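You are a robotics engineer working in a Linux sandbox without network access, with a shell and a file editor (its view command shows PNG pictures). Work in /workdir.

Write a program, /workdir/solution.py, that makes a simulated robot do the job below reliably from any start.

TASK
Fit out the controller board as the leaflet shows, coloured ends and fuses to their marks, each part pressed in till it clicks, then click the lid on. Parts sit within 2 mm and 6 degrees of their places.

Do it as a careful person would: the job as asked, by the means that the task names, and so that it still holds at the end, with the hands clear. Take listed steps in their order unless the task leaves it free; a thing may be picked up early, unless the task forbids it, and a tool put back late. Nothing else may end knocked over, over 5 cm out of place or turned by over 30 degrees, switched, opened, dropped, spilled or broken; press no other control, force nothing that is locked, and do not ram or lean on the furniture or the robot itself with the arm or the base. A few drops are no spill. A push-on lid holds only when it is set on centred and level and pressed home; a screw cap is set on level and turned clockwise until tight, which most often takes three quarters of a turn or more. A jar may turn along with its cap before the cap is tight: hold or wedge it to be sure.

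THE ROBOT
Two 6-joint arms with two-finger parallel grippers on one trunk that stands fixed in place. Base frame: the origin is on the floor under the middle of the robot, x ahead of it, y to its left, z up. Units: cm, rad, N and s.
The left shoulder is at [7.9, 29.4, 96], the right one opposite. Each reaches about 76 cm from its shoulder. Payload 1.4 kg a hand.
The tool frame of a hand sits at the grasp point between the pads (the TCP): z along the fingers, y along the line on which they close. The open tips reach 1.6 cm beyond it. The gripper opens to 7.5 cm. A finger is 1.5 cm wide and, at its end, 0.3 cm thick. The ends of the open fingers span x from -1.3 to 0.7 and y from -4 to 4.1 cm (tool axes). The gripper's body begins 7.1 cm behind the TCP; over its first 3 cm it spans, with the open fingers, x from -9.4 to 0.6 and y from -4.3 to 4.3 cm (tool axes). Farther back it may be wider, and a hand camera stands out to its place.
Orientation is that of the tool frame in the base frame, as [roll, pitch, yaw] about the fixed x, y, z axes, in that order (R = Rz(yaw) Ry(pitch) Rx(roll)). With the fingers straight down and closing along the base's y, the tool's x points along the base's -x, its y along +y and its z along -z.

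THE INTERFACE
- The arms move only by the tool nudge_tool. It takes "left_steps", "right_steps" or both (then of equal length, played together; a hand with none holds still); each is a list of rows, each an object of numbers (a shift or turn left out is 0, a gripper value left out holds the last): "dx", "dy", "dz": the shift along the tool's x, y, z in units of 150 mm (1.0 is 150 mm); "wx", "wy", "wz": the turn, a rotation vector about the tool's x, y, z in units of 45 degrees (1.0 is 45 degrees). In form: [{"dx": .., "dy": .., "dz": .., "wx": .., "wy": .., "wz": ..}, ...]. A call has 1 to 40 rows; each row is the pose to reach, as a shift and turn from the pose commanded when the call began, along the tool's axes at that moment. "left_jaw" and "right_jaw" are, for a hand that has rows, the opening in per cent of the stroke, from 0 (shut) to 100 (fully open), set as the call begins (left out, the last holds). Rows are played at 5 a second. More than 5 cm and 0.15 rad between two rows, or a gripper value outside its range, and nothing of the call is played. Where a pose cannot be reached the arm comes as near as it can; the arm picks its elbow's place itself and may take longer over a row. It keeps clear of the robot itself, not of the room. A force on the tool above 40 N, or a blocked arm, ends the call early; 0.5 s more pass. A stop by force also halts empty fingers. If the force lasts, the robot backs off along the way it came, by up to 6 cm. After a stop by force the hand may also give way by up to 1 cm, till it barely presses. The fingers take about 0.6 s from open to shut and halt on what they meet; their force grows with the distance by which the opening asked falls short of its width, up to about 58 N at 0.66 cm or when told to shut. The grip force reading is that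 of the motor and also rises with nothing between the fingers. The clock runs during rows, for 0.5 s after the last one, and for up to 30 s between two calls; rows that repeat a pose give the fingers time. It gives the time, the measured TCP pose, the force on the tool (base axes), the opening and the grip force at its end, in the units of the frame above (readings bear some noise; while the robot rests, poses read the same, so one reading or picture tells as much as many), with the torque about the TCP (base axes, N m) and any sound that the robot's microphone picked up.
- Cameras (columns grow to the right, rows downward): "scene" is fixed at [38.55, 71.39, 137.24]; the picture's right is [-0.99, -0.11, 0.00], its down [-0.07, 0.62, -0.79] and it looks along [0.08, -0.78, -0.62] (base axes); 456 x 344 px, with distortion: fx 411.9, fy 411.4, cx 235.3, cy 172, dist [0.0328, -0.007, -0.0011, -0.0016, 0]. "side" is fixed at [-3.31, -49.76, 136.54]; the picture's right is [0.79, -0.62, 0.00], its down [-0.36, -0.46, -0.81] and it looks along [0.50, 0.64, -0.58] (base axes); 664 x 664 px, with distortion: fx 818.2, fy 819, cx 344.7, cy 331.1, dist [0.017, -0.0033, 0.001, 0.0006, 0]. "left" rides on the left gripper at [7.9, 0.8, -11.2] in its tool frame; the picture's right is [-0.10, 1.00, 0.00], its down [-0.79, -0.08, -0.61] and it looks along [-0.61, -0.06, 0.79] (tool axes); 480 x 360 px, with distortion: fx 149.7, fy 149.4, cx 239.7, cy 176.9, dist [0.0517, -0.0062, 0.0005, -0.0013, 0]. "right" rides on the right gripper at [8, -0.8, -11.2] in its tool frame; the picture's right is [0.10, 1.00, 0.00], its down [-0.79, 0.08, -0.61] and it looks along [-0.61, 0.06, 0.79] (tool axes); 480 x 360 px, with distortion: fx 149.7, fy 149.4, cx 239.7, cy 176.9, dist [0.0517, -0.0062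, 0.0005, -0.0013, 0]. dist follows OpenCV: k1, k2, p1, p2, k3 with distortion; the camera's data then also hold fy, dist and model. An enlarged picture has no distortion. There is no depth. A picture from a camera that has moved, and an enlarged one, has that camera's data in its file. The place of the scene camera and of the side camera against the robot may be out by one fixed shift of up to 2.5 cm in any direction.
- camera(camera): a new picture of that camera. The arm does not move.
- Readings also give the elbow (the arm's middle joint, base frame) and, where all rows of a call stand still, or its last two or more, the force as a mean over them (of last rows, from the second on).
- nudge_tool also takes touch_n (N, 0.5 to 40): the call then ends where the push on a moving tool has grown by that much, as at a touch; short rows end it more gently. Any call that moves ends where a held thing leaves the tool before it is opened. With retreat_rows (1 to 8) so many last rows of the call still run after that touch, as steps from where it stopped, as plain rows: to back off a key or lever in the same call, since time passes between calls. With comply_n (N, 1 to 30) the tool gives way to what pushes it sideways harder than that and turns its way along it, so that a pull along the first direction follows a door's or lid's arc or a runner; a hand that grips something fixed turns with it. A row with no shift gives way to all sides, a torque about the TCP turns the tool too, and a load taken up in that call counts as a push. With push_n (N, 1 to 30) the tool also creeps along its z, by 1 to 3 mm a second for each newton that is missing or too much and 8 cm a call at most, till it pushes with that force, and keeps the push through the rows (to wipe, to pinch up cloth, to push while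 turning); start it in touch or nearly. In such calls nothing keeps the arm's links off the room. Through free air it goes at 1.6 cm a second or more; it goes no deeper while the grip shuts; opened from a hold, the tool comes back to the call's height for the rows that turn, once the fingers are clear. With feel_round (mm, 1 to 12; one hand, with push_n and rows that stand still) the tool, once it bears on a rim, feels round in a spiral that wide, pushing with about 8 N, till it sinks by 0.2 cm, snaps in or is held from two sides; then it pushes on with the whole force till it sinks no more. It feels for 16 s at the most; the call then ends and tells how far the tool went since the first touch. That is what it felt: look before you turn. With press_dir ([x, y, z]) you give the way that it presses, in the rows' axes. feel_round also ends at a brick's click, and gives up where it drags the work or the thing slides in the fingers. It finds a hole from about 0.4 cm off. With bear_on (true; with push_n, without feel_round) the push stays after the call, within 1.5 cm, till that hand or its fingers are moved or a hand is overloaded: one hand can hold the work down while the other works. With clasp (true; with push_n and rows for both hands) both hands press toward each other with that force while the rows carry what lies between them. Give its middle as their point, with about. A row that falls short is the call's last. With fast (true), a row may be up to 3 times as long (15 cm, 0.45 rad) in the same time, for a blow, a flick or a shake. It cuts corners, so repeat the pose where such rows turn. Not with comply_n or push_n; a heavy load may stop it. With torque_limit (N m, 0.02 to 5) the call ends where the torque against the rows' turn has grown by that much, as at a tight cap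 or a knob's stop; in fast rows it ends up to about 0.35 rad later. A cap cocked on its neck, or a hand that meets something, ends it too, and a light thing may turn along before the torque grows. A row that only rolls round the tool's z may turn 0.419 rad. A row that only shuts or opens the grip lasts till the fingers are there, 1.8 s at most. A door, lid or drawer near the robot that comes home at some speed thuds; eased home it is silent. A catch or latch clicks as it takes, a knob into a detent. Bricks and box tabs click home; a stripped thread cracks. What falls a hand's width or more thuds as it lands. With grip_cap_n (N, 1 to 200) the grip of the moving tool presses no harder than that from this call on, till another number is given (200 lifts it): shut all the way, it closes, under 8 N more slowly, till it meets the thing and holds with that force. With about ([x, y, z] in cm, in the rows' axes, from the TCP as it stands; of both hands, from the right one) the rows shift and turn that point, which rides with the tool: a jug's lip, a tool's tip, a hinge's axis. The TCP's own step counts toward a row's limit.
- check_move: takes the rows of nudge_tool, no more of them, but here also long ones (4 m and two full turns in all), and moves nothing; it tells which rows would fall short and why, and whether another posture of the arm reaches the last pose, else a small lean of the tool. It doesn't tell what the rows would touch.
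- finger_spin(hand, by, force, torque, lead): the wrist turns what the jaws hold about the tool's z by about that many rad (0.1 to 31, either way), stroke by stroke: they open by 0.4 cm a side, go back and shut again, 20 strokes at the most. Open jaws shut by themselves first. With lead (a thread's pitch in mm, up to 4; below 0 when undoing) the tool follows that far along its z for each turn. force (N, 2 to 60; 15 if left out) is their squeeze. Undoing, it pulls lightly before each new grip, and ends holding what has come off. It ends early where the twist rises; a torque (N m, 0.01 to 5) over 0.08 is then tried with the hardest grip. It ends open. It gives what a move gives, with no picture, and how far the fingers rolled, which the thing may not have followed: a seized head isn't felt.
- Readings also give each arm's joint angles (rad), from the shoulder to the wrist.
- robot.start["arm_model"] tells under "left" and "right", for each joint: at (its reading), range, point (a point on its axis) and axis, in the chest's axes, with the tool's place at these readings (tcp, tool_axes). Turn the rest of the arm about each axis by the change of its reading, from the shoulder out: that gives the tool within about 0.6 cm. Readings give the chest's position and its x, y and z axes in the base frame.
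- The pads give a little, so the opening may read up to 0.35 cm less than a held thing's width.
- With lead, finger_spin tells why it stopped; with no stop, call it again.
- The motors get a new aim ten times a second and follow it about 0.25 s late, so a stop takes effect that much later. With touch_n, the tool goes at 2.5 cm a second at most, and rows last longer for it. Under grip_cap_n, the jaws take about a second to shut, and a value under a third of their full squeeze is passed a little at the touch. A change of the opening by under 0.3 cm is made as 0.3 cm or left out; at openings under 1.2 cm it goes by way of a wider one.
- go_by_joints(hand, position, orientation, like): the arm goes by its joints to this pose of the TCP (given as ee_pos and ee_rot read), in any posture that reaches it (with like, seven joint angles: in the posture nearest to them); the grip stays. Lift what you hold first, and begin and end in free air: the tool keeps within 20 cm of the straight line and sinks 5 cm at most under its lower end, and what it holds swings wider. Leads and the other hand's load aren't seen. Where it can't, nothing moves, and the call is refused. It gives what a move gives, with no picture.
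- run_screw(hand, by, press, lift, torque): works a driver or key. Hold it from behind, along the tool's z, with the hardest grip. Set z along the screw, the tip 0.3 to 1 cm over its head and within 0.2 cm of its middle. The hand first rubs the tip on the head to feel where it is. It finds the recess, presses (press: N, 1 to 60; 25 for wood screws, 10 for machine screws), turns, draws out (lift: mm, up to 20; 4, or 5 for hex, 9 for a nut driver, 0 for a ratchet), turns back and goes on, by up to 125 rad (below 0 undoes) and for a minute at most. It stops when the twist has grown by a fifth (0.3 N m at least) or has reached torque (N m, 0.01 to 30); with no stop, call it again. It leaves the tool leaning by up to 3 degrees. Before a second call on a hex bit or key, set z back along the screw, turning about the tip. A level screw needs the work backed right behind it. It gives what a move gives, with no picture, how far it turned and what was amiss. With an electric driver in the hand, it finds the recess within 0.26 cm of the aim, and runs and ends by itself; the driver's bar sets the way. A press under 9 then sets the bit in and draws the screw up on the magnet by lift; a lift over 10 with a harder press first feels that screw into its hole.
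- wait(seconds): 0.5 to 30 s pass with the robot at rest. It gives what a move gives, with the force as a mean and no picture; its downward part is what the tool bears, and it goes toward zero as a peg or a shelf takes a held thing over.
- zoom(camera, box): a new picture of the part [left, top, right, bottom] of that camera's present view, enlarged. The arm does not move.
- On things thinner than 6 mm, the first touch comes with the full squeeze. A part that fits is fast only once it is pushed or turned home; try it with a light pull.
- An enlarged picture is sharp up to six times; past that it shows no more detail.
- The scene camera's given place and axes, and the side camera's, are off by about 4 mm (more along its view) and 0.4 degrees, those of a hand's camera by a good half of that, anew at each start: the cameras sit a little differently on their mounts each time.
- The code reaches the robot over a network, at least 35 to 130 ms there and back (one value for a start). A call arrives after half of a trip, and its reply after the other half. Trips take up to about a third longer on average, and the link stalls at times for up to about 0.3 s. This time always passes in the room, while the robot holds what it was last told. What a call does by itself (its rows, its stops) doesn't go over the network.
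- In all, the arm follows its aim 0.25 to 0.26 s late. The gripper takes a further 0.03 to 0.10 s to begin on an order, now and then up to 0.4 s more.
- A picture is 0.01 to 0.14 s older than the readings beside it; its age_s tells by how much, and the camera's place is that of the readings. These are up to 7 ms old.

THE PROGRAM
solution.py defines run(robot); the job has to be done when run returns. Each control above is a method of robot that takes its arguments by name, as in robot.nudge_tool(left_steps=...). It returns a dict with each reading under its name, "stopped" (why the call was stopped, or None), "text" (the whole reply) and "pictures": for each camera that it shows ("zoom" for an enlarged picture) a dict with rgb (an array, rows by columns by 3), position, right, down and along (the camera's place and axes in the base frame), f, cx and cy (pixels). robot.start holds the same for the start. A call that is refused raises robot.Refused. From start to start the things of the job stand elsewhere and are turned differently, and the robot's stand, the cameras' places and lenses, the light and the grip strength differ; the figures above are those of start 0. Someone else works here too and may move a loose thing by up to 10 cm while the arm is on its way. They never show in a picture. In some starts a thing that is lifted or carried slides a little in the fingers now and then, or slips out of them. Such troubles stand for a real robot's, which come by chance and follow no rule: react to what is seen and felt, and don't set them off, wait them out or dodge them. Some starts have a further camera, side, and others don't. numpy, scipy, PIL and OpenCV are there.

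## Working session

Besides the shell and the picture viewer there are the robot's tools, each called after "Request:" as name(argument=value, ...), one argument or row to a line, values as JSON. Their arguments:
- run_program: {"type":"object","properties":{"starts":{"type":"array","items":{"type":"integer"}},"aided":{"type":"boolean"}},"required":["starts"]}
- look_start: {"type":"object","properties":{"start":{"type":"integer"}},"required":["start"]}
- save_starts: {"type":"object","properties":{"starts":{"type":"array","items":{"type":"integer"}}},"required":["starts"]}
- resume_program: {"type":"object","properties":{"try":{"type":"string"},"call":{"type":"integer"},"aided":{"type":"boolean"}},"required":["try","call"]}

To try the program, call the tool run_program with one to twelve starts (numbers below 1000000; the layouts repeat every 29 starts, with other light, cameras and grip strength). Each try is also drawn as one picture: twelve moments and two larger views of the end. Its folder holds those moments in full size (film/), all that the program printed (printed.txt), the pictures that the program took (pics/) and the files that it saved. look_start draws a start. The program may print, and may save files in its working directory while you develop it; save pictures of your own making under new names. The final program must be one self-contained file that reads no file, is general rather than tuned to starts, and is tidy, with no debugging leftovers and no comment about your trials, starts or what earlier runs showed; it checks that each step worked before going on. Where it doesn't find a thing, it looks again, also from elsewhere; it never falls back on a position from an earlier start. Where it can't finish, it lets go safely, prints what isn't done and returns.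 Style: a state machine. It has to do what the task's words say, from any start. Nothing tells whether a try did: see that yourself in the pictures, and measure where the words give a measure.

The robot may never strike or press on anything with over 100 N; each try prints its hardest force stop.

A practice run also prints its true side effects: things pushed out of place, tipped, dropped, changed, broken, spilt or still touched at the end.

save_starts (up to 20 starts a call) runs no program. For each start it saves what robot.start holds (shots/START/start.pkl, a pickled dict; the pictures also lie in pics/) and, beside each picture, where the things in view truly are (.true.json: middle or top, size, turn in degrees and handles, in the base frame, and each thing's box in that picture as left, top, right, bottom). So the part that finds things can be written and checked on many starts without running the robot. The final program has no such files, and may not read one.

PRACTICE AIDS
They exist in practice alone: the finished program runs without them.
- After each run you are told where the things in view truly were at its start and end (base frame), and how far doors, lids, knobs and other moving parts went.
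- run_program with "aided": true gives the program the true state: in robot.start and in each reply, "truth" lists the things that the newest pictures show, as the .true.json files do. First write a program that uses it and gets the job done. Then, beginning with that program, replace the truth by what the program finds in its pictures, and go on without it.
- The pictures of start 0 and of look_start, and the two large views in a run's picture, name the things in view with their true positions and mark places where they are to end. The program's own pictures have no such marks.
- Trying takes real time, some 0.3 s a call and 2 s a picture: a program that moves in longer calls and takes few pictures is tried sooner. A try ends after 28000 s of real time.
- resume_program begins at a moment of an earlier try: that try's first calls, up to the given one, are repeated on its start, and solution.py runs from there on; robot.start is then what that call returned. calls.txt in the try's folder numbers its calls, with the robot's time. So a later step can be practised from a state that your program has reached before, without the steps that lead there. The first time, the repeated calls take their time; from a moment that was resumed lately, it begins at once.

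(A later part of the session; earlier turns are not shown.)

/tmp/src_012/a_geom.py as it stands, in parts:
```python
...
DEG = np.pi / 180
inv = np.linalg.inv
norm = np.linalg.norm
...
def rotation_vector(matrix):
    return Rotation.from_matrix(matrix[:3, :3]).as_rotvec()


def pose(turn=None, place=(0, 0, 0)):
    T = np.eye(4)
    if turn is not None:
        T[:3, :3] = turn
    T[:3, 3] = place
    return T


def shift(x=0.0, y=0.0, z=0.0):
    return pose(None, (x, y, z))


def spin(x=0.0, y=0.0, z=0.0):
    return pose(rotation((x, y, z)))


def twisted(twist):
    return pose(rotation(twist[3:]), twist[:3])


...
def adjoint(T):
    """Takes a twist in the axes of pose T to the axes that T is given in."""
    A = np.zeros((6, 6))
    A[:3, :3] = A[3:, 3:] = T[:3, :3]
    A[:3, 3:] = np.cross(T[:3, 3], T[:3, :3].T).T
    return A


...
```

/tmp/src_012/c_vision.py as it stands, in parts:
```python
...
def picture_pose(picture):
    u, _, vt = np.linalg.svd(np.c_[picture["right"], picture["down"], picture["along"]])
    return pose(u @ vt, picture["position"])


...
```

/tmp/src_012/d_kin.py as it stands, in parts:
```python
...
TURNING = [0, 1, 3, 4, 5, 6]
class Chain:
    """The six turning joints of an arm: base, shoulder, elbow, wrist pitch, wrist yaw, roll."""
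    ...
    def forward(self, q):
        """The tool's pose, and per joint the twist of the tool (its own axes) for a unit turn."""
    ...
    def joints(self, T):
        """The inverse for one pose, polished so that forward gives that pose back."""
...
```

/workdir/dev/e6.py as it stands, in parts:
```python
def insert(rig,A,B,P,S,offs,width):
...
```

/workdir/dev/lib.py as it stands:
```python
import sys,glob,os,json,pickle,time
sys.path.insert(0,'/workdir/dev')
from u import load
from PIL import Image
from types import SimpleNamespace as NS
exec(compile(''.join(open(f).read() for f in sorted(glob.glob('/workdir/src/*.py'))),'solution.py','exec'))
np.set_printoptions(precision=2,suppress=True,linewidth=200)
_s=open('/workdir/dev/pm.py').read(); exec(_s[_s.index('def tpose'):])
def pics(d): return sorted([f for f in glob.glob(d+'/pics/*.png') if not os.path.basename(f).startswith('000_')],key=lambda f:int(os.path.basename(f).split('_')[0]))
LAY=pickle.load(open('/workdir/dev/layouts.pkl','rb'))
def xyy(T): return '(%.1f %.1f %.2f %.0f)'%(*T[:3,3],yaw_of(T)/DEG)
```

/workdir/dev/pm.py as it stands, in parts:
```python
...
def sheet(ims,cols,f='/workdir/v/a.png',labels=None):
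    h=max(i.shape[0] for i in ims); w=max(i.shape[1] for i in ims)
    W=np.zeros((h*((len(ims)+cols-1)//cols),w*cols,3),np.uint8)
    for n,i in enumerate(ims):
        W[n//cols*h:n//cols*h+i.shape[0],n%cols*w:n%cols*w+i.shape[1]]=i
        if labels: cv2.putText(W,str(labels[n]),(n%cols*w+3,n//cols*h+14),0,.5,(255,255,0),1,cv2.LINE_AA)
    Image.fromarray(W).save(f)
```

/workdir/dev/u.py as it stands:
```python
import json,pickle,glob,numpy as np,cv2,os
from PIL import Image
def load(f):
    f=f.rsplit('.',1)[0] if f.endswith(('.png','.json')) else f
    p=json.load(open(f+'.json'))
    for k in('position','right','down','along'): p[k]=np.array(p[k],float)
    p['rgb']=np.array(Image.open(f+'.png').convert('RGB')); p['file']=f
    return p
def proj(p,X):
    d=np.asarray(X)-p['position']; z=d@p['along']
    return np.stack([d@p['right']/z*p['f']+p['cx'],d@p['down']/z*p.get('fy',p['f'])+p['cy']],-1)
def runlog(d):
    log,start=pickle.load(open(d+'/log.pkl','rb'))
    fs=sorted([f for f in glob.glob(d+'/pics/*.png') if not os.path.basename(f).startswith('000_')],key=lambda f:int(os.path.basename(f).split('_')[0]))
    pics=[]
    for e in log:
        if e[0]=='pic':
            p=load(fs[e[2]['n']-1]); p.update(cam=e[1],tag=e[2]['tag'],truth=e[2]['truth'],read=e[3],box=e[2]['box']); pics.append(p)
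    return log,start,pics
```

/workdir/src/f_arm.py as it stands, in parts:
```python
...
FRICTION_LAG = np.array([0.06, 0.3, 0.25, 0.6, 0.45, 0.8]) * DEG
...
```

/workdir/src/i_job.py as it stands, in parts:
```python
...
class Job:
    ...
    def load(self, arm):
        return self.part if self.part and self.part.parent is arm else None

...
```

```bash
cd /workdir && awk '/^== motor driver right/{f=1} f' runs/013_start9/trace.txt | head -34 | cut -c1-170; echo; awk '/^== relay/{f=1} f' runs/013_start1/trace.txt | cut -c1-170 | sed -n '1,24p;58,80p'
```

```text
== motor driver right head 180 lean 20 cost 1.3 at [52.7 -8.3 74.3] to slot [29.7 12.3]
  approach #129
    p67 motor 0.91/106 tool[-0.57  0.48  3.73| 1.1 -0.1  0.3] F[-5. -2.  1.] w3.25
  straddle #132
    p68 motor 0.88/99 tool[-0.33 -0.09  1.80| 0.3 -0.1  0.4] F[-1.  0.  2.] w3.25
    p69 motor 0.85/83 tool[-0.07 -0.16  0.41|-0.1 -0.2  0.3] F[-1.  0.  2.] w3.25
    p70 motor 0.79/72 tool[ 0.01 -0.23 -0.44|-0.1 -0.2  0.2] F[3. 1. 0.] w3.25
    p71 motor 0.86/77 tool[ 0.01 -0.25 -0.29|-0.3 -0.2  0.3] F[-0. -0. -2.] w3.25
    p72 motor 0.88/76 tool[-0.04 -0.08  0.01|-0.1 -0.1  0.3] F[ 2.  1. -2.] w3.25
  take #142
    p73 motor 0.74/76 held[-0.01 -0.01 -0.04| 0.0  0.9 -0.3] F[ 1.  1. -3.] w1.93
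  carry #145
    p74 board 0.75/263
  align #147
    p75 board 0.70/160 motor 0.75/63 off[-0.02  0.18  1.28| 0.5 -0.3  0.1] held[-0.02 -0.01 -0.03| 0.0  1.0 -0.3] F[-3. -5.  2.] w1.93
    p76 board 0.79/147 motor 0.77/57 off[-0.07  0.12  0.74| 0.2 -0.1 -0.0] held[-0.02 -0.01 -0.03| 0.0  1.0 -0.3] F[0. 0. 1.] w1.93
    p77 board 0.77/174 motor 0.80/71 off[-0.19 -0.11  0.91|-0.1  0.1 -0.2] held[-0.02 -0.01 -0.03| 0.0  1.0 -0.3] F[-1. -3. -1.] w1.93
    p78 board 0.80/145 motor 0.76/56 off[ 0.05  0.21  0.64| 0.3 -0.2 -0.1] held[-0.02 -0.01 -0.03| 0.0  1.0 -0.3] F[ 2.  6. -2.] w1.93
    p79 board 0.75/157 motor 0.83/80 off[-0.09 -0.02  0.88|-0.0  0.0 -0.1] held[-0.02 -0.01 -0.03| 0.0  1.0 -0.3] F[ 2.  3. -3.] w1.93
  press #157
    p80 board 0.78/137 motor 0.74/67 off[-0.04 -0.02  0.15| 0.2 -0.0 -0.0] held[-0.02 -0.01 -0.03| 0.0  1.0 -0.3] F[-2. -3.  2.] w1.93
    p81 board 0.78/136 motor 0.76/66 off[-0.03 -0.01  0.06| 0.2 -0.0 -0.0] held[-0.02 -0.01 -0.03| 0.0  1.0 -0.3] F[2. 5. 6.] w1.93
    ! 162 right hand out of reach, approached as far as the arm can: row 6 (row 6: the arm would meet the robot's body; short by 0.4 cm and 0.0 rad)
    p82 board 0.75/141 motor 0.77/64 off[-0.09 -0.04  0.06| 0.6  0.4  0.4] held[-0.02 -0.01 -0.03| 0.0  1.0 -0.3] F[ 1.  2. 11.] w1.93
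    ! 164 right hand out of reach, approached as far as the arm can: row 3 (row 3: the arm would meet the robot's body; short by 0.4 cm and 0.0 rad)
    p83 board 0.74/135 motor 0.76/62 off[-0.08 -0.04  0.06| 0.6  0.4  0.4] held[-0.02 -0.01 -0.03| 0.0  1.0 -0.3] F[ 1.  2. 10.] w1.93
    ! 166 right hand out of reach, approached as far as the arm can: row 2 (row 2: the arm would meet the robot's body; short by 0.3 cm and 0.0 rad)
    p84 board 0.76/136 motor 0.82/67 off[-0.08 -0.04  0.06| 0.6  0.4  0.4] held[-0.02 -0.01 -0.03| 0.0  1.0 -0.3] F[0. 0. 9.] w1.93
    ! 168 right hand out of reach, approached as far as the arm can: row 2 (row 2: the arm would meet the robot's body; short by 0.3 cm and 0.0 rad)
    p85 board 0.75/133 motor 0.76/62 off[-0.08 -0.04  0.06| 0.5  0.4  0.4] held[-0.02 -0.01 -0.03| 0.0  1.0 -0.3] F[2. 2. 9.] w1.93
    ! 170 right hand out of reach, approached as far as the arm can: row 3 (row 3: the arm would meet the robot's body; short by 0.4 cm and 0.0 rad)
    p86 board 0.75/134 motor 0.78/63 off[-0.07 -0.04  0.07| 0.5  0.4  0.5] held[-0.02 -0.01 -0.03| 0.0  1.0 -0.3] F[1. 0. 9.] w1.93
    ! 172 right hand out of reach, approached as far as the arm can: row 2 (row 2: the arm would meet the robot's body; short by 0.3 cm and 0.0 rad)
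    p87 board 0.77/137 motor 0.77/63 off[-0.07 -0.04  0.07| 0.5  0.4  0.5] held[-0.02 -0.01 -0.03| 0.0  1.0 -0.3] F[ 1.  2. 11.] w1.93

== relay left head 180 lean 45 cost 2.2 at [51.3 -7.4 74.2] to slot [46.  18.5]
  approach #534
    p248 relay 0.99/103 tool[-0.03 -0.32  4.11|-0.5  0.9 -0.1] F[-9.  5.  1.] w3.50
  straddle #536
    p249 relay 0.90/112 tool[-0.03  0.25  1.66| 0.2  0.1  0.0] F[-2.  2.  2.] w3.50
    p250 relay 0.95/113 tool[-0.14  0.06  0.63|-0.0  0.1 -0.1] F[-7.  4.  2.] w3.50
    p251 relay 0.96/113 tool[-0.09  0.11  0.01|-0.0  0.1 -0.1] F[-3.  2.  2.] w3.50
  take #542
    p252 relay 0.82/75 held[ 0.10  0.00  0.05|-0.1 -0.2 -0.1] F[ 5. -3. -2.] w2.20
  carry #545
    p253 board 0.81/234
  align #547
    p254 board 0.67/137 relay 0.44/38 off[ 0.18 -0.24  1.47| 0.1 -0.4 -0.1] held[ 0.10  0.00  0.05|-0.1 -0.3 -0.1] F[0. 1. 2.] w2.20
    p255 board 0.67/137 relay 0.57/50 off[ 0.16 -0.10  0.91|-0.3 -3.1  0.1] held[ 0.19 -0.00  0.08|-0.2 -3.1  0.1] F[-3.  3.  2.] w2.20
    p256 board 0.71/128 relay 0.56/49 off[ 0.28 -0.12  0.76| 0.1 -0.3 -0.2] held[ 0.19 -0.00  0.08|-0.2 -3.1  0.1] F[ 0. -1.  3.] w2.20
    p257 board 0.70/126 relay 0.57/50 off[ 0.27 -0.12  0.76|-0.0 -0.3 -0.2] held[ 0.19 -0.00  0.08|-0.2 -3.1  0.1] F[-4.  2.  2.] w2.20
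    p258 board 0.69/125 relay 0.59/51 off[ 0.25 -0.12  0.77|-0.4 -0.5 -0.3] held[ 0.19 -0.00  0.08|-0.2 -3.1  0.1] F[-4.  2.  2.] w2.20
  press #557
    p259 board 0.72/129 relay 0.60/52 off[ 0.23 -0.05  0.55|-0.4  0.3 -0.3] held[ 0.19 -0.00  0.08|-0.2 -3.1  0.1] F[-9. -2. 15.] w2.20
  align #559
    p260 board 0.66/122 relay 0.58/50 off[ 0.30 -0.06  0.75|-0.4 -0.7 -0.3] held[ 0.19 -0.00  0.08|-0.2 -3.1  0.1] F[ 0. -3. -2.] w2.20
    p261 board 0.67/123 relay 0.56/48 off[ 0.27 -0.07  0.74| 0.2 -0.5 -0.3] held[ 0.19 -0.00  0.08|-0.2 -3.1  0.1] F[ 2. -4. -0.] w2.20
    p262 board 0.69/125 relay 0.59/51 off[ 0.27 -0.08  0.80|-0.1 -0.7 -0.3] held[ 0.19 -0.00  0.08|-0.2 -3.1  0.1] F[-4.  0.  1.] w2.20
    p263 board 0.68/125 relay 0.58/50 off[ 0.27 -0.08  0.81|-0.2 -0.6 -0.3] held[ 0.19 -0.00  0.08|-0.2 -3.1  0.1] F[-3. -0.  4.] w2.20
    p289 board 0.59/46 relay 0.52/43 off[-0.37  0.05  0.67| 1.5  3.1  0.7] held[ 1.08  0.01  0.86| 0.2 -8.6 -0.8] F[-1.  0.  6.] w2.20
    p290 board 0.59/65 relay 0.54/40 off[ 0.10  0.00  0.81|-0.3 -0.2 -0.3] held[ 1.08  0.01  0.86| 0.2 -8.6 -0.8] F[ 0. -0. -3.] w2.20
  press #621
    p291 board 0.63/57 relay 0.64/41 off[ 0.38  0.04  0.67| 0.8 -17.3  0.8] held[ 1.51  0.01  0.83| 0.6 -27.0 -0.1] F[-9. -1. 14.] w2.20
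  abandon #623
  carry #623
  set_down #624
    p292 relay 0.66/45 off[ 0.04  0.04  3.48|-0.1  0.2 -0.1] held[ 1.39  0.01  0.70| 0.6 -22.0 -0.1] F[-1.  1.  2.] w2.20
    ! 626 stops so far: 1, the hardest at 48 N / stopped in row 7 (left hand): the force on the tool passed its limit at 48 N (the readings are from after the stop); the 
  recover #626
    ! 628 stops so far: 1, the hardest at 48 N
  choose #628
  finish #628
    ! 629 stops so far: 1, the hardest at 48 N
cpu 66.67343646100001 pics 292
```

```bash
cd /workdir && cat > v/t21.py <<'E'
import sys; sys.path.insert(0,'/workdir/dev')
from lib import *
U=np.r_[15.0,15,15,np.full(3,np.pi/4)]
def rd(r,s): return pose(Rotation.from_euler('xyz',r[s+'_ee_rot']).as_matrix(),r[s+'_ee_pos'])
out=[]
for d in sorted(sum([glob.glob('runs/%s_*'%a) for a in sys.argv[1:]],[])):
    start,calls=pickle.load(open(d+'/rec.pkl','rb'))
    st={}
    for l in open(d+'/trace.txt'):
        if l.startswith('  ') and l[2]!=' ' and '#' in l: st[int(l.split('#')[1])]=l.split()[0]
    ch={s:Chain(start,s) for s in('left','right')}; cmd={s:rd(start,s) for s in ch}; last=start; state=None
    for i,(n,k,r) in enumerate(calls):
        state=st.get(i,state)
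        if n!='nudge_tool': continue
        s='left' if 'left_steps' in k else 'right'; rows=k[s+'_steps']
        T=cmd[s]@twisted(np.array([rows[-1][a] for a in("dx","dy","dz","wx","wy","wz")])*U)
        nxt=calls[i+1] if i+1<len(calls) else None
        qp=None
        if nxt and nxt[0]=='zoom' and nxt[1]['camera']==s:
            qp=ch[s].joints(picture_pose(nxt[2]['pictures']['zoom'])@inv(inv(rd(start,s))@picture_pose(start['pictures'][s])))
        out.append(dict(run=d,i=i,side=s,state=state,n=len(rows),c0=ch[s].joints(cmd[s]),c=ch[s].joints(T),q0=ch[s].joints(rd(last,s)),q=ch[s].joints(rd(r,s)),qp=qp,qj=np.array(r[s+'_joint angles'])[TURNING],F=r[s+'_wrist_force'],T=T,J=ch[s].forward(ch[s].joints(T))[1],bad=bool(r['stopped']) or 'out of reach' in r['text']))
        cmd[s]=rd(r,s) if r['stopped'] else T; last=r
pickle.dump(out,open('/tmp/moves.pkl','wb')); print(len(out))
E
python3 v/t21.py 013; cat > v/t22.py <<'E'
import sys; sys.path.insert(0,'/workdir/dev')
from lib import *
M=[m for m in pickle.load(open('/tmp/moves.pkl','rb')) if m['state'] in('straddle','align') and not m['bad'] and m['qp'] is not None]
print(len(M))
runs=sorted({(m['run'],m['side']) for m in M})
ims=[]
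cols=[(255,0,0),(0,160,0),(0,0,255),(200,0,200),(0,170,170),(200,140,0)]
for j in range(6):
    im=np.full((400,600,3),255,np.uint8); cv2.line(im,(300,0),(300,400),(0,0,0)); cv2.line(im,(0,200),(600,200),(0,0,0))
    for t in(-1,-.5,.5,1): cv2.line(im,(0,int(200-t*150)),(600,int(200-t*150)),(220,220,220))
    for t in(-3,-2,-1,1,2,3): cv2.line(im,(int(300+t*90),0),(int(300+t*90),400),(220,220,220))
    for m in M:
        if m['side']!='left': continue
        x=(m['qp']-m['q0'])[j]/DEG; y=(m['c']-m['qp'])[j]/DEG
        cv2.circle(im,(int(300+np.clip(x,-3.3,3.3)*90),int(200-y*150)),2,cols[runs.index((m['run'],'left'))//2%6],-1)
    ims.append(im)
sheet(ims,3)
print('drift after reply',np.std([m['qp']-m['q'] for m in M],0)/DEG)
E
python3 v/t22.py
```

```text
3220
1006
drift after reply [0.09 0.21 0.37 0.2  0.07 0.11]
```

View /workdir/v/a.png

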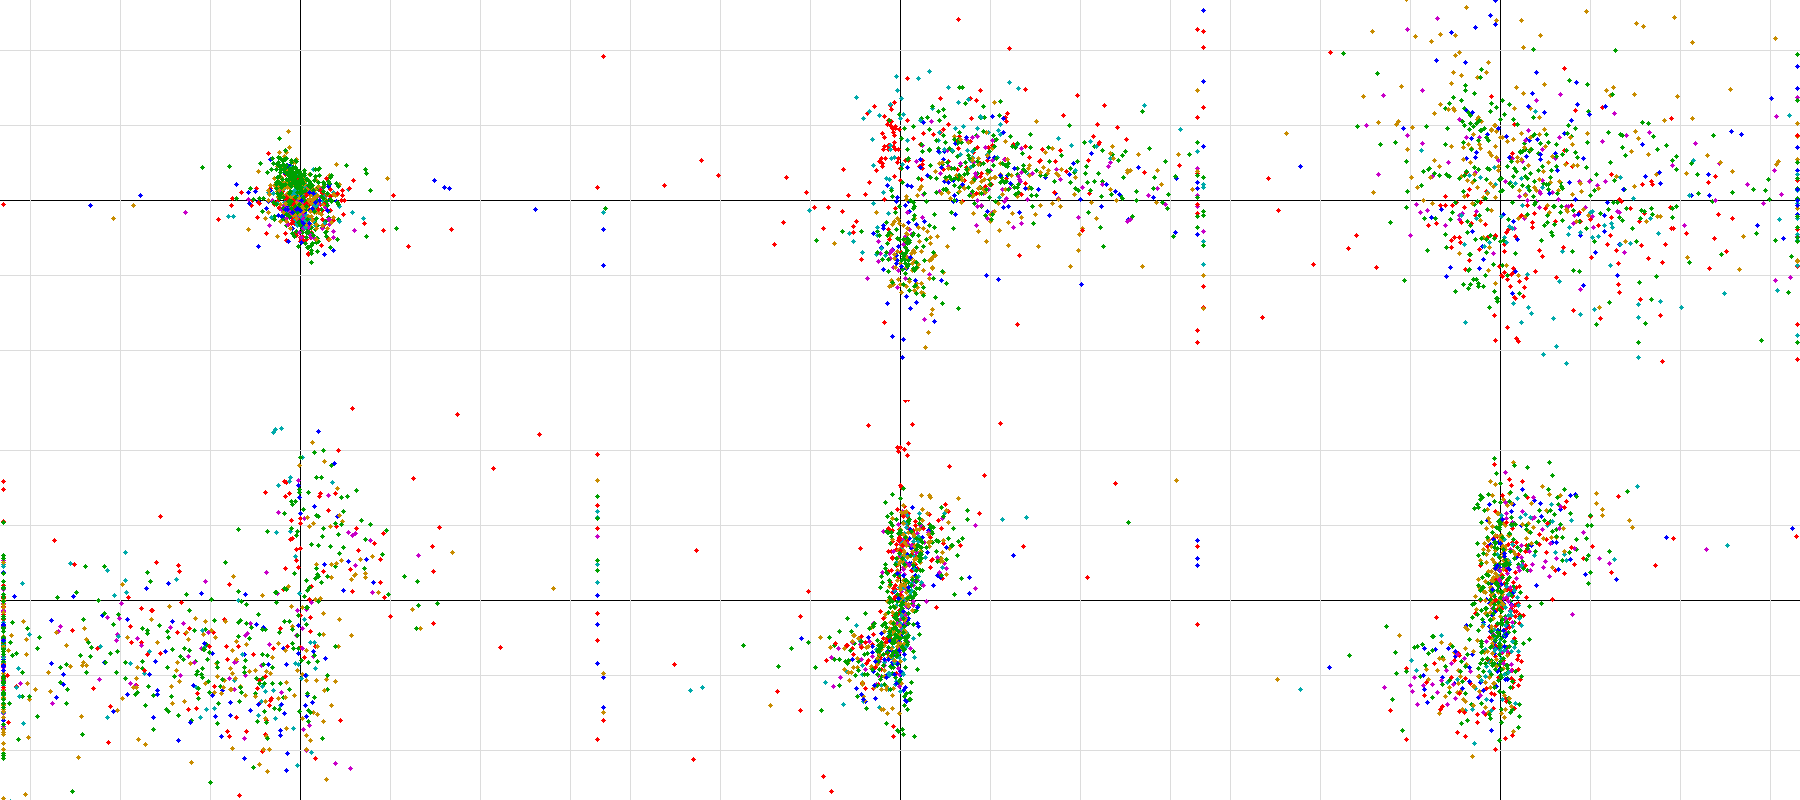

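```bash
cd /workdir && cat > v/t23.py <<'E'
import sys; sys.path.insert(0,'/workdir/dev')
from lib import *
np.set_printoptions(precision=3)
U=np.r_[15.0,15,15,np.full(3,np.pi/4)]
def rd(r,s): return pose(Rotation.from_euler('xyz',r[s+'_ee_rot']).as_matrix(),r[s+'_ee_pos'])
d=sys.argv[1]; a,b=int(sys.argv[2]),int(sys.argv[3])
start,calls=pickle.load(open(d+'/rec.pkl','rb'))
cmd={s:rd(start,s) for s in('left','right')}
tm={int(l.split()[0]):l.split()[1] for l in open(d+'/calls.txt') if l[0].isdigit()}
for i,(n,k,r) in enumerate(calls):
    if n=='nudge_tool':
        s='left' if 'left_steps' in k else 'right'; rows=k[s+'_steps']
        T=cmd[s]@twisted(np.array([rows[-1][x] for x in("dx","dy","dz","wx","wy","wz")])*U); cmd[s]=rd(r,s) if r['stopped'] else T
        if a<=i<b: print(i,tm.get(i+1),'move',len(rows),'cmd',T[:3,3],'read-cmd',rd(r,s)[:3,3]-T[:3,3],(rotation_vector(rd(r,s)@inv(T))/DEG).round(2),np.array(r[s+'_joint angles'])[TURNING])
    elif n=='zoom' and a<=i<b:
        s=k['camera']; P=picture_pose(r['pictures']['zoom'])@inv(inv(rd(start,s))@picture_pose(start['pictures'][s])); T=cmd[s]
        print(i,tm.get(i+1),'   zoom',' '*28,'read-cmd',P[:3,3]-T[:3,3],(rotation_vector(P@inv(T))/DEG).round(2),r['pictures']['zoom'].get('age_s'))
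E
python3 v/t23.py runs/013_start0 27 66;  python3 - <<'E'
import pickle
s,c=pickle.load(open('/workdir/runs/013_start0/rec.pkl','rb')); print(c[46][2]); print(c[45][2]['text'])
E
```

```text
27 59.8    zoom                              read-cmd [0.019 0.169 0.086] [ 0.11 -0.17  0.57] 0.015
28 59.9    zoom                              read-cmd [0.019 0.168 0.086] [ 0.11 -0.17  0.57] 0.035
29 62.0 move 7 cmd [43.051  6.258 96.407] read-cmd [ 0.129 -0.038  0.093] [ 0.03 -0.31  0.43] [ 0.576  0.555  1.166  1.112  1.578 -0.047]
30 62.1    zoom                              read-cmd [0.068 0.015 0.055] [ 0.03 -0.35  0.36] 0.044
31 62.9    zoom                              read-cmd [0.068 0.014 0.056] [ 0.03 -0.36  0.36] 0.018
32 63.3    zoom                              read-cmd [0.069 0.014 0.057] [ 0.03 -0.36  0.36] 0.021
33 63.5    zoom                              read-cmd [0.079 0.014 0.057] [ 0.03 -0.36  0.36] 0.015
34 63.9    zoom                              read-cmd [0.079 0.014 0.058] [ 0.02 -0.36  0.36] 0.039
35 64.3    zoom                              read-cmd [0.079 0.013 0.058] [ 0.02 -0.37  0.36] 0.032
36 64.4    zoom                              read-cmd [0.079 0.013 0.058] [ 0.02 -0.37  0.36] 0.026
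37 64.7    zoom                              read-cmd [0.079 0.013 0.058] [ 0.02 -0.37  0.36] 0.029
38 64.9    zoom                              read-cmd [0.079 0.013 0.058] [ 0.02 -0.37  0.36] 0.033
39 65.3    zoom                              read-cmd [0.079 0.013 0.059] [ 0.02 -0.37  0.36] 0.03
40 65.7    zoom                              read-cmd [0.079 0.012 0.059] [ 0.02 -0.37  0.35] 0.037
41 65.9    zoom                              read-cmd [0.079 0.001 0.06 ] [ 0.01 -0.37  0.35] 0.03
42 66.2    zoom                              read-cmd [0.079 0.001 0.06 ] [ 0.01 -0.37  0.35] 0.014
43 71.0 move 18 cmd [52.478  5.265 80.523] read-cmd [0.152 0.025 0.347] [ 0.01 -0.38  0.58] [ 0.466  1.058  0.901  0.981  1.278 -1.059]
44 71.0    zoom                              read-cmd [0.055 0.222 0.278] [ 0.25 -0.3   0.49] 0.031
45 73.4 move 8 cmd [51.937  5.592 78.26 ] read-cmd [ 0.053 -0.042  0.38 ] [-0.31 -0.22 -0.42] [ 0.468  1.063  0.979  0.909  1.279 -1.044]
46 73.5    zoom                              read-cmd [-0.054  0.124  0.325] [-0.2  -0.19 -0.52] 0.023
47 75.2 move 5 cmd [51.965  5.63  77.125] read-cmd [-0.055 -0.03   0.325] [-0.27  0.38  0.29] [ 0.468  1.082  0.991  0.883  1.281 -1.045]
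48 75.3    zoom                              read-cmd [-0.137  0.142  0.284] [-0.13  0.42  0.2 ] 0.041
49 76.7 move 4 cmd [51.954  5.668 76.65 ] read-cmd [-0.074 -0.078  0.35 ] [-0.33  0.51 -0.13] [ 0.468  1.089  0.998  0.871  1.281 -1.045]
50 76.8    zoom                              read-cmd [-0.122  0.11   0.271] [-0.15  0.48 -0.12] 0.016
51 78.4 move 4 cmd [52.16   5.573 77.182] read-cmd [-0.25  -0.043 -0.292] [ 0.19  0.71 -0.35] [ 0.469  1.086  1.005  0.86   1.286 -1.044]
52 78.5    zoom                              read-cmd [-0.347  0.166 -0.334] [ 0.29  0.71 -0.41] 0.014
53 80.0 move 4 cmd [51.775  5.374 77.43 ] read-cmd [ 0.205  0.076 -0.14 ] [ 0.25 -0.27 -0.08] [ 0.469  1.084  0.995  0.873  1.281 -1.04 ]
54 80.1    zoom                              read-cmd [ 0.122  0.253 -0.204] [ 0.39 -0.22 -0.15] 0.035
55 81.6 move 4 cmd [51.967  5.494 76.917] read-cmd [-0.147  0.016 -0.097] [-0.1   0.4   0.22] [ 0.469  1.084  1.016  0.852  1.283 -1.04 ]
56 81.7    zoom                              read-cmd [-0.201  0.214 -0.175] [0.   0.43 0.14] 0.033
57 84.3 move 7 cmd [51.967  5.494 76.917] read-cmd [ 0.043 -0.074 -0.007] [-0.32  0.13  0.2 ] [ 0.469  1.084  1.011  0.85   1.283 -1.04 ]
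58 85.8 move 4 cmd [51.987  5.432 78.762] read-cmd [ 0.053 -0.052 -0.202] [-0.13 -0.16 -0.08] [ 0.469  1.061  0.99   0.894  1.283 -1.04 ]
59 85.8    zoom                              read-cmd [-0.048  0.189 -0.303] [ 0.11 -0.09 -0.09] 0.034
60 91.4 move 24 cmd [57.087 25.452 80.822] read-cmd [-0.137 -0.062 -0.042] [-0.01  0.64 -0.54] [0.101 0.916 1.183 0.695 1.62  0.059]
61 91.5    zoom                              read-cmd [-0.144 -0.053 -0.061] [-0.07  0.57 -0.61] 0.045
62 93.6 move 7 cmd [57.013 25.221 78.536] read-cmd [-0.083  0.059  0.324] [-0.24  0.13 -0.44] [0.106 0.946 1.208 0.642 1.63  0.061]
63 93.7    zoom                              read-cmd [-0.053  0.035  0.307] [-0.25  0.14 -0.55] 0.033
64 95.5 move 4 cmd [56.892 24.784 77.922] read-cmd [-0.062  0.166  0.248] [0.47 0.25 0.23] [0.112 0.955 1.222 0.621 1.627 0.061]
65 95.5    zoom                              read-cmd [-0.081  0.181  0.247] [0.47 0.22 0.17] 0.018
{'stopped': None, 'text': '5.73 times; it has an f, cx and cy of its own', '5.73 times; it has an f, cx and cy of its own': '', 'pictures': {'zoom': {'position': array([52.22, 16.94, 86.51]), 'right': array([ 0.9968, -0.0566,  0.0555]), 'down': array([-0.0773, -0.5375,  0.8398]), 'along': array([-0.0178, -0.8414, -0.5401]), 'f': 858.2, 'cx': 255.0, 'cy': 386.4, 'age_s': 0.023}}}
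time: 73.4
left_ee_pos: [51.99, 5.55, 78.64]
left_ee_rot: [3.119, 0.345, 1.599]
left_wrist_force: [-1.1, 0.5, 1.5]
left_mean force: [-0.86, 0.21, 2.07]
left_torque: [0.07, 0.03, -0.02]
left_grip_width: 3.27
left_gripper_force: 0.1
left_joint angles: [0.468, 1.063, 0.0, 0.979, 0.909, 1.279, -1.044]
left_elbow: [28.41, 18.7, 108.8]
right_ee_pos: [24.94, -33.58, 96.8]
right_ee_rot: [3.101, -0.026, -3.103]
right_wrist_force: [1.1, -0.4, -0.4]
right_mean force: [0.81, 0.09, -0.14]
right_torque: [-0.06, -0.04, -0.05]
right_grip_width: 7.5
right_gripper_force: 0.0
right_joint angles: [-0.169, -0.106, 0.0, 1.979, 1.302, 1.538, -0.208]
right_elbow: [5.2, -29.91, 122.2]
left joints allow a turn about the tool's z of: [0.873, -3.142]
chest position: [0.01, -0.01, 96.0]
chest axes: [[1.0, 0.0, 0.0], [0.0, 1.0, 0.0], [0.0, 0.0, 1.0]]
```

```bash
cd /workdir && cat > v/t24.py <<'E'
import sys; sys.path.insert(0,'/workdir/dev')
from lib import *
np.set_printoptions(precision=3)
def rd(r,s): return pose(Rotation.from_euler('xyz',r[s+'_ee_rot']).as_matrix(),r[s+'_ee_pos'])
for d in sorted(glob.glob('runs/013_*'))[:7]:
    start,calls=pickle.load(open(d+'/rec.pkl','rb'))
    for s in('left','right'):
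        R=[];P=[];Q=[]
        for (n,k,r),(n2,k2,r2) in zip(calls,calls[1:]):
            if n=='nudge_tool' and n2=='zoom' and k2['camera']==s: R.append(rd(r,s)); P.append(picture_pose(r2['pictures']['zoom'])); Q.append(np.array(r[s+'_joint angles'])[TURNING])
        if len(R)<20: continue
        R=np.array(R);P=np.array(P)
        A=np.concatenate([np.c_[np.eye(3),T[:3,:3]] for T in R]); y=(P[:,:3,3]-R[:,:3,3]).ravel()
        x=np.linalg.lstsq(A,y,rcond=None)[0]; res=(y-A@x).reshape(-1,3)
        M=inv(R[0])@P[0]
        y2=np.concatenate([rotation_vector(p@inv(r@M)) for p,r in zip(P,R)])/DEG; x2=np.linalg.lstsq(A,y2,rcond=None)[0]; res2=(y2-A@x2).reshape(-1,3)
        print(d[9:],s[0],len(R),'b',x[:3],'m',x[3:],'res',res.std(0),abs(res).max().round(2),'rot b',x2[:3],res2.std(0))
E
python3 v/t24.py
```

```text
start0 l 96 b [0.045 0.126 0.007] m [  7.95    0.777 -11.203] res [0.018 0.018 0.019] 0.06 rot b [ 0.107 -0.083  0.07 ] [0.036 0.036 0.038]
start1 l 261 b [-0.084  0.004  0.005] m [  7.949   0.778 -11.2  ] res [0.019 0.019 0.017] 0.06 rot b [-0.072  0.045  0.047] [0.036 0.039 0.039]
start10 l 195 b [-0.042 -0.085  0.   ] m [  7.944   0.778 -11.204] res [0.019 0.02  0.019] 0.08 rot b [ 0.037 -0.004 -0.005] [0.037 0.037 0.041]
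start10 r 46 b [-0.079  0.036 -0.063] m [  7.94   -0.773 -11.213] res [0.017 0.015 0.015] 0.04 rot b [0.025 0.004 0.003] [0.034 0.039 0.037]
start11 l 162 b [0.096 0.032 0.013] m [  7.953   0.778 -11.192] res [0.017 0.016 0.018] 0.06 rot b [ 0.041 -0.022 -0.002] [0.039 0.036 0.041]
start11 r 98 b [ 0.032 -0.088 -0.054] m [  7.947  -0.777 -11.205] res [0.016 0.016 0.021] 0.05 rot b [ 0.038 -0.029  0.003] [0.035 0.037 0.034]
start14 l 170 b [ 0.05  -0.067  0.008] m [  7.952   0.779 -11.196] res [0.023 0.021 0.02 ] 0.15 rot b [-0.071 -0.015  0.018] [0.04  0.042 0.039]
start15 l 177 b [-0.092  0.061  0.022] m [  7.953   0.779 -11.184] res [0.016 0.019 0.016] 0.05 rot b [-0.032 -0.002 -0.   ] [0.035 0.034 0.041]
start15 r 53 b [ 0.059  0.083 -0.051] m [  7.958  -0.781 -11.196] res [0.018 0.021 0.021] 0.07 rot b [ 0.003 -0.    -0.127] [0.038 0.045 0.047]
start2 l 177 b [ 0.105 -0.044  0.035] m [  7.956   0.775 -11.177] res [0.019 0.018 0.018] 0.08 rot b [-0.019  0.037 -0.017] [0.035 0.037 0.039]
start2 r 26 b [-0.03  -0.161 -0.084] m [  7.928  -0.712 -11.21 ] res [0.014 0.017 0.011] 0.04 rot b [ 0.094  0.022 -0.102] [0.021 0.022 0.037]
```

```bash
cd /workdir && sed -i "s/m\['qp'\]-m\['q0'\]/m['q']-m['q0']/; s/m\['c'\]-m\['qp'\]/m['c']-m['q']/" v/t22.py && python3 v/t22.py
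```

```text
1006
drift after reply [0.09 0.21 0.37 0.2  0.07 0.11]
```

View /workdir/v/a.png

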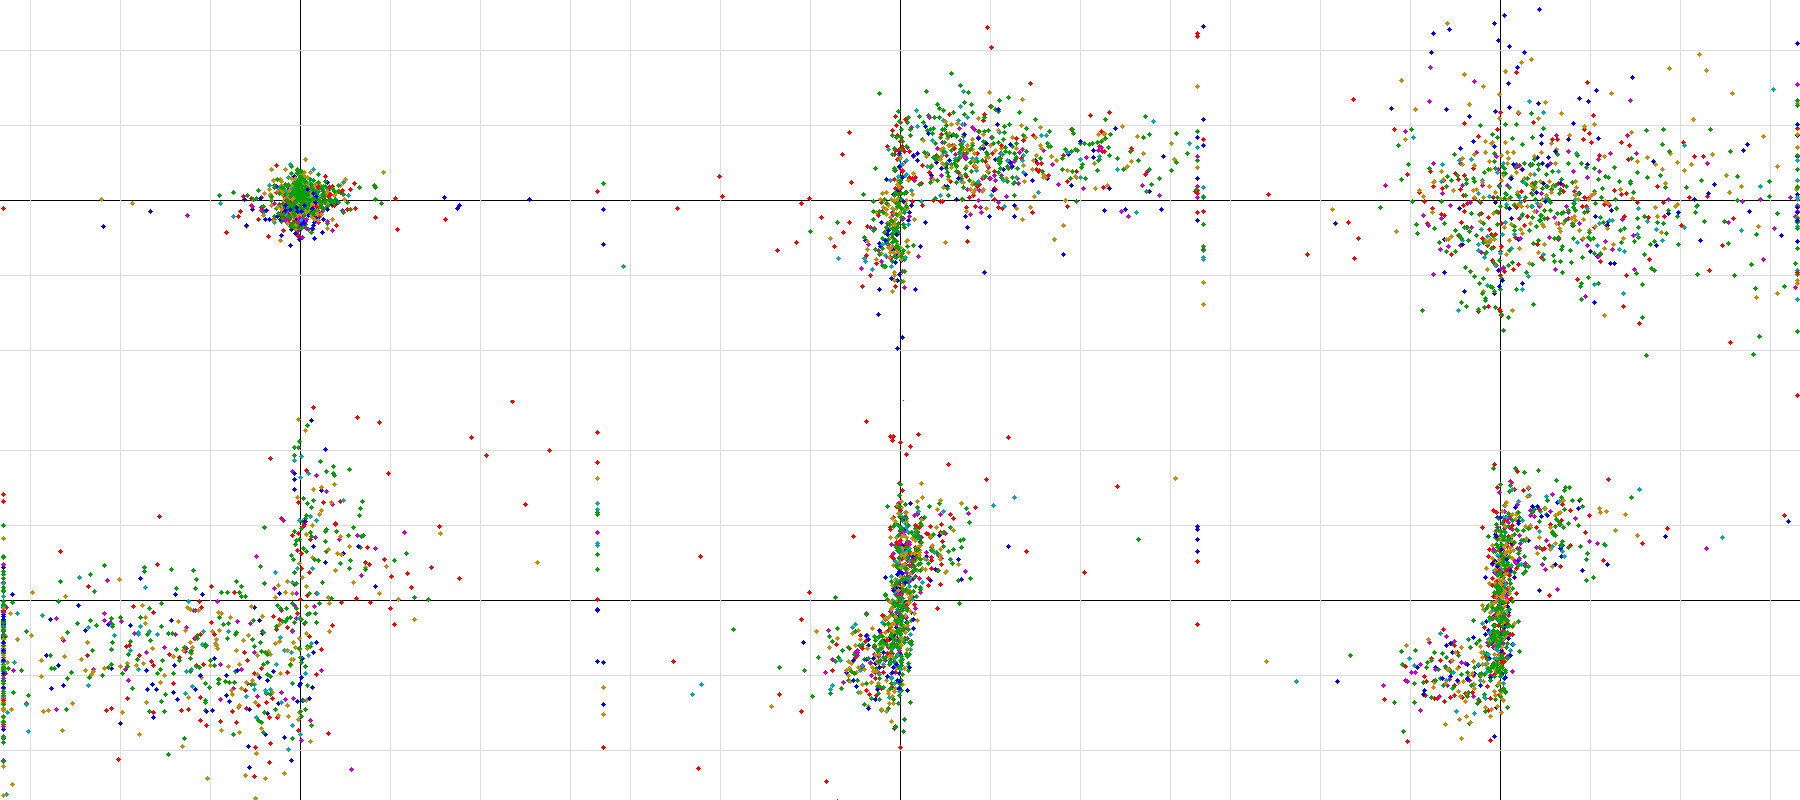

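```bash
cd /workdir && cat > v/t25.py <<'E'
import sys; sys.path.insert(0,'/workdir/dev')
from lib import *
from scipy.optimize import least_squares
np.set_printoptions(precision=3)
M=[m for m in pickle.load(open('/tmp/moves.pkl','rb')) if m['state'] in('straddle','align') and not m['bad'] and 'start6' not in m['run']]
c,q0,q=(np.array([m[k] for m in M]) for k in('c','q0','q'))
J=[]
for m in M:
    T=m['T']; h=np.arctan2(T[1,3]-(29.4 if m['side']=='left' else -29.4),T[0,3]-7.9)
    J.append(spin(z=-h)[:3,:3]@T[:3,:3]@(adjoint(shift(0,0,-2.5))@m['J'])[:3])
J=np.array(J)
def err(p):
    lag=abs(p[:6])*DEG; sag=np.r_[0,p[6:9],0,0]*DEG
    return np.einsum('nij,nj->ni',J,q-np.clip(q0,c+sag-lag,c+sag+lag))
rs=lambda e:1.48*np.median(abs(e),0)
p0=np.r_[FRICTION_LAG/DEG,0,0,0]
print('now',rs(err(p0)),err(p0).std(0))
p=least_squares(lambda p:err(p).ravel(),p0,loss='soft_l1',f_scale=.08).x; print(p); e=err(p); print(rs(e),e.std(0))
for g in(.1,.2,.3,.5,.7):
    b={};o=[]
    for m,x in zip(M,e):
        k=(m['run'],m['side']); b.setdefault(k,np.zeros(3)); o.append(x-b[k]); b[k]=b[k]+g*np.clip(x-b[k],-.25,.25)
    print(g,rs(np.array(o)),np.std(o,0))
st=norm(np.einsum('nij,nj->ni',J,c-q0),axis=1)
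for a,b in((0,.3),(.3,.6),(.6,1),(1,1.6),(1.6,5)):
    k=(st>a)&(st<b); print(a,b,k.sum(),np.median(e[k],0),rs(e[k]-np.median(e[k],0)))
E
python3 v/t25.py
```

```text
now [0.116 0.07  0.145] [0.294 0.13  0.367]
[ 0.055  0.231  0.106  0.415  0.451  0.61  -0.046  0.103 -0.064]
[0.091 0.066 0.088] [0.286 0.131 0.352]
0.1 [0.086 0.061 0.088] [0.252 0.097 0.323]
0.2 [0.087 0.06  0.09 ] [0.22  0.08  0.294]
0.3 [0.088 0.058 0.091] [0.19  0.074 0.266]
0.5 [0.089 0.061 0.093] [0.146 0.073 0.219]
0.7 [0.091 0.063 0.093] [0.134 0.076 0.193]
0 0.3 108 [-0.001 -0.007 -0.01 ] [0.114 0.069 0.082]
0.3 0.6 210 [ 0.001 -0.002 -0.023] [0.099 0.07  0.115]
0.6 1 253 [-0.007 -0.007 -0.002] [0.078 0.067 0.079]
1 1.6 153 [0.01  0.014 0.033] [0.081 0.058 0.085]
1.6 5 265 [-0.011 -0.024 -0.004] [0.093 0.075 0.088]
```

```bash
cd /workdir && cut -c1-150 runs/013_start6/trace.txt | sed -n '1,16p;28,75p'
```

```text
  calibrate #0
    p1 fingers 0.93/117 [ 0.02 -0.33 -0.22|-0.4  0.1 -0.1]
    p2 fingers 0.80/97 [ 0.10 -0.15 -0.62|-0.2 -0.1 -0.1]
  survey #6
    p4 board 0.03/12 MISS at(43.6 -45.0 73.98 90)
    p5 board 0.85/259 at(45.3 15.7 74.02 -92)
    p6 board 0.76/386 at(45.2 17.8 74.72 -90)
    p8 lid 0.93/300 at(39.1 -20.8 74.78 1)
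    p9 lid 0.82/401 at(38.7 -20.7 74.84 -0)
    p11 other 0.74/55 at(39.3 -12.4 74.44 90)
    p12 other 0.75/78 at(39.3 -12.5 74.45 90)
    p13 other 0.76/53 at(39.2 -12.5 74.46 90)
    p14 board 0.73/255 at(44.5 17.3 74.42 -89)
    p15 other 0.97/85 at(39.9 -12.1 74.34 89)
    p16 board 0.94/162 at(44.5 17.3 74.30 -88)
  search #32
  choose #52
== motor driver left head 90 lean 10 cost 0.0 at [45.2  0.9 74.7] to slot [48.4 14.1]
  approach #52
    p36 motor 0.75/121 tool[-0.91 -0.81  3.27|-1.0  0.2  0.4] F[ 1. -1.  1.] w2.28
  straddle #54
    p37 motor 0.78/172 tool[-0.65 -0.38  1.69|-0.3  0.4  0.4] F[-0.  1.  0.] w2.28
    p38 motor 0.08/22 MISS tool[-0.18 -0.43  0.29|-0.8  0.5 -0.2] F[ 3. -2. -2.] w2.28
    p39 motor 0.44/122 tool[ 0.34 -0.16 -0.12| 0.3 -0.2 -1.1] F[-2.  1.  0.] w2.28
    p40 motor 0.81/233 tool[-0.03 -0.43  0.06|-0.7 -0.3  1.1] F[ 0. -1. -1.] w2.28
    p41 motor 0.00/0 MISS tool[ 0.46  0.30  0.66| 1.2 -1.5 -0.3] F[-0. -1.  9.] w2.32
    p42 motor 0.58/160 tool[ 0.42  0.37  0.41| 1.2 -0.6 -0.1] F[ 2. -1. -2.] w2.28
  take #66
  forget #69
  search #69
    p46 motor 0.20/8 MISS tool[-12.33 -18.23 19.47| 7.7 -3.0 -43.6] F[-5.  4. -2.] w7.49
    p47 motor 0.12/5 MISS tool[25.68 -14.08 19.61| 7.7  4.2 56.3] F[-5.  4. -2.] w7.49
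    p49 motor 0.65/39 tool[-2.88 -6.66 19.20| 8.2 -2.6 -35.3] F[-5.  4. -2.] w7.49
  choose #77
== motor driver left head 90 lean 10 cost 0.0 at [45.5  1.5 74.3] to slot [48.4 14.2]
  approach #77
    p50 motor 0.83/199 tool[ 0.11 -0.20  3.63|-0.4 -0.2  0.3] F[ 5. -3. -1.] w2.36
  straddle #79
    p51 motor 0.45/108 tool[-0.27 -0.12  1.57|-0.2  0.4 -0.4] F[-7.  4.  1.] w2.36
    p52 motor 0.82/234 tool[-0.05 -0.08  0.34| 0.3  0.1  0.3] F[-2.  2.  2.] w2.36
    p53 motor 0.80/221 tool[-0.02 -0.22  0.19|-0.0 -0.1 -0.1] F[-5.  3.  2.] w2.36
    p54 motor 0.80/223 tool[ 0.02 -0.14  0.12| 0.1 -0.1 -0.0] F[-5.  3.  1.] w2.36
    p55 motor 0.80/222 tool[-0.03 -0.07  0.17|-0.2 -0.0  0.0] F[-4.  2.  1.] w2.36
    p56 motor 0.78/212 tool[-0.07 -0.12 -0.18|-0.2  0.1  0.0] F[-1.  1.  1.] w2.36
  take #91
    p57 motor 0.66/123 held[ 0.00  0.08  0.15|-0.3 -0.6 -0.8] F[ 6. -5. -1.] w1.03
  carry #94
    p58 board 0.04/29 MISS
    p60 board 0.82/257
    p61 board 0.76/384
  choose #101
  carry #101
    p62 board 0.72/424
  align #103
    p63 board 0.71/180 motor 0.79/146 off[-0.14  0.31  1.42| 4.6 -1.0 -0.9] held[ 0.05  0.23  0.15| 4.2 -1.9 -2.0] F[-1.  0.  2.] w1.03
    p64 board 0.68/185 motor 0.73/131 off[ 0.09  0.02  0.91|-0.3 -0.2  0.1] held[ 0.05  0.23  0.15| 4.2 -1.9 -2.0] F[-7.  2.  1.] w1.03
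  press #107
    p65 board 0.75/228 motor 0.66/127 off[ 0.08 -0.10  0.52| 0.0 -0.1 -0.1] held[ 0.05  0.23  0.15| 4.2 -1.9 -2.0] F[ 4. -0. 10.] w1.03
    p66 board 0.77/233 motor 0.63/113 off[ 0.06  0.05  0.12|-0.1 -0.0 -0.2] held[ 0.05  0.23  0.15| 4.2 -1.9 -2.0] F[ 6. -1. 10.] w1.03
    p67 board 0.74/226 motor 0.61/114 off[ 0.07  0.06  0.11|-0.0 -0.2 -0.3] held[ 0.05  0.23  0.15| 4.3 -1.9 -2.0] F[-1. -0. 11.] w1.03
    ! 114 heard: snap
    p68 board 0.76/247 motor 0.71/112 off[ 0.04  0.02  0.01| 0.1 -0.2 -0.2] held[ 0.05  0.23  0.15| 4.3 -1.9 -2.0] F[ 4. -1. 15.] w1.03
  release #115
  inspect #118
```

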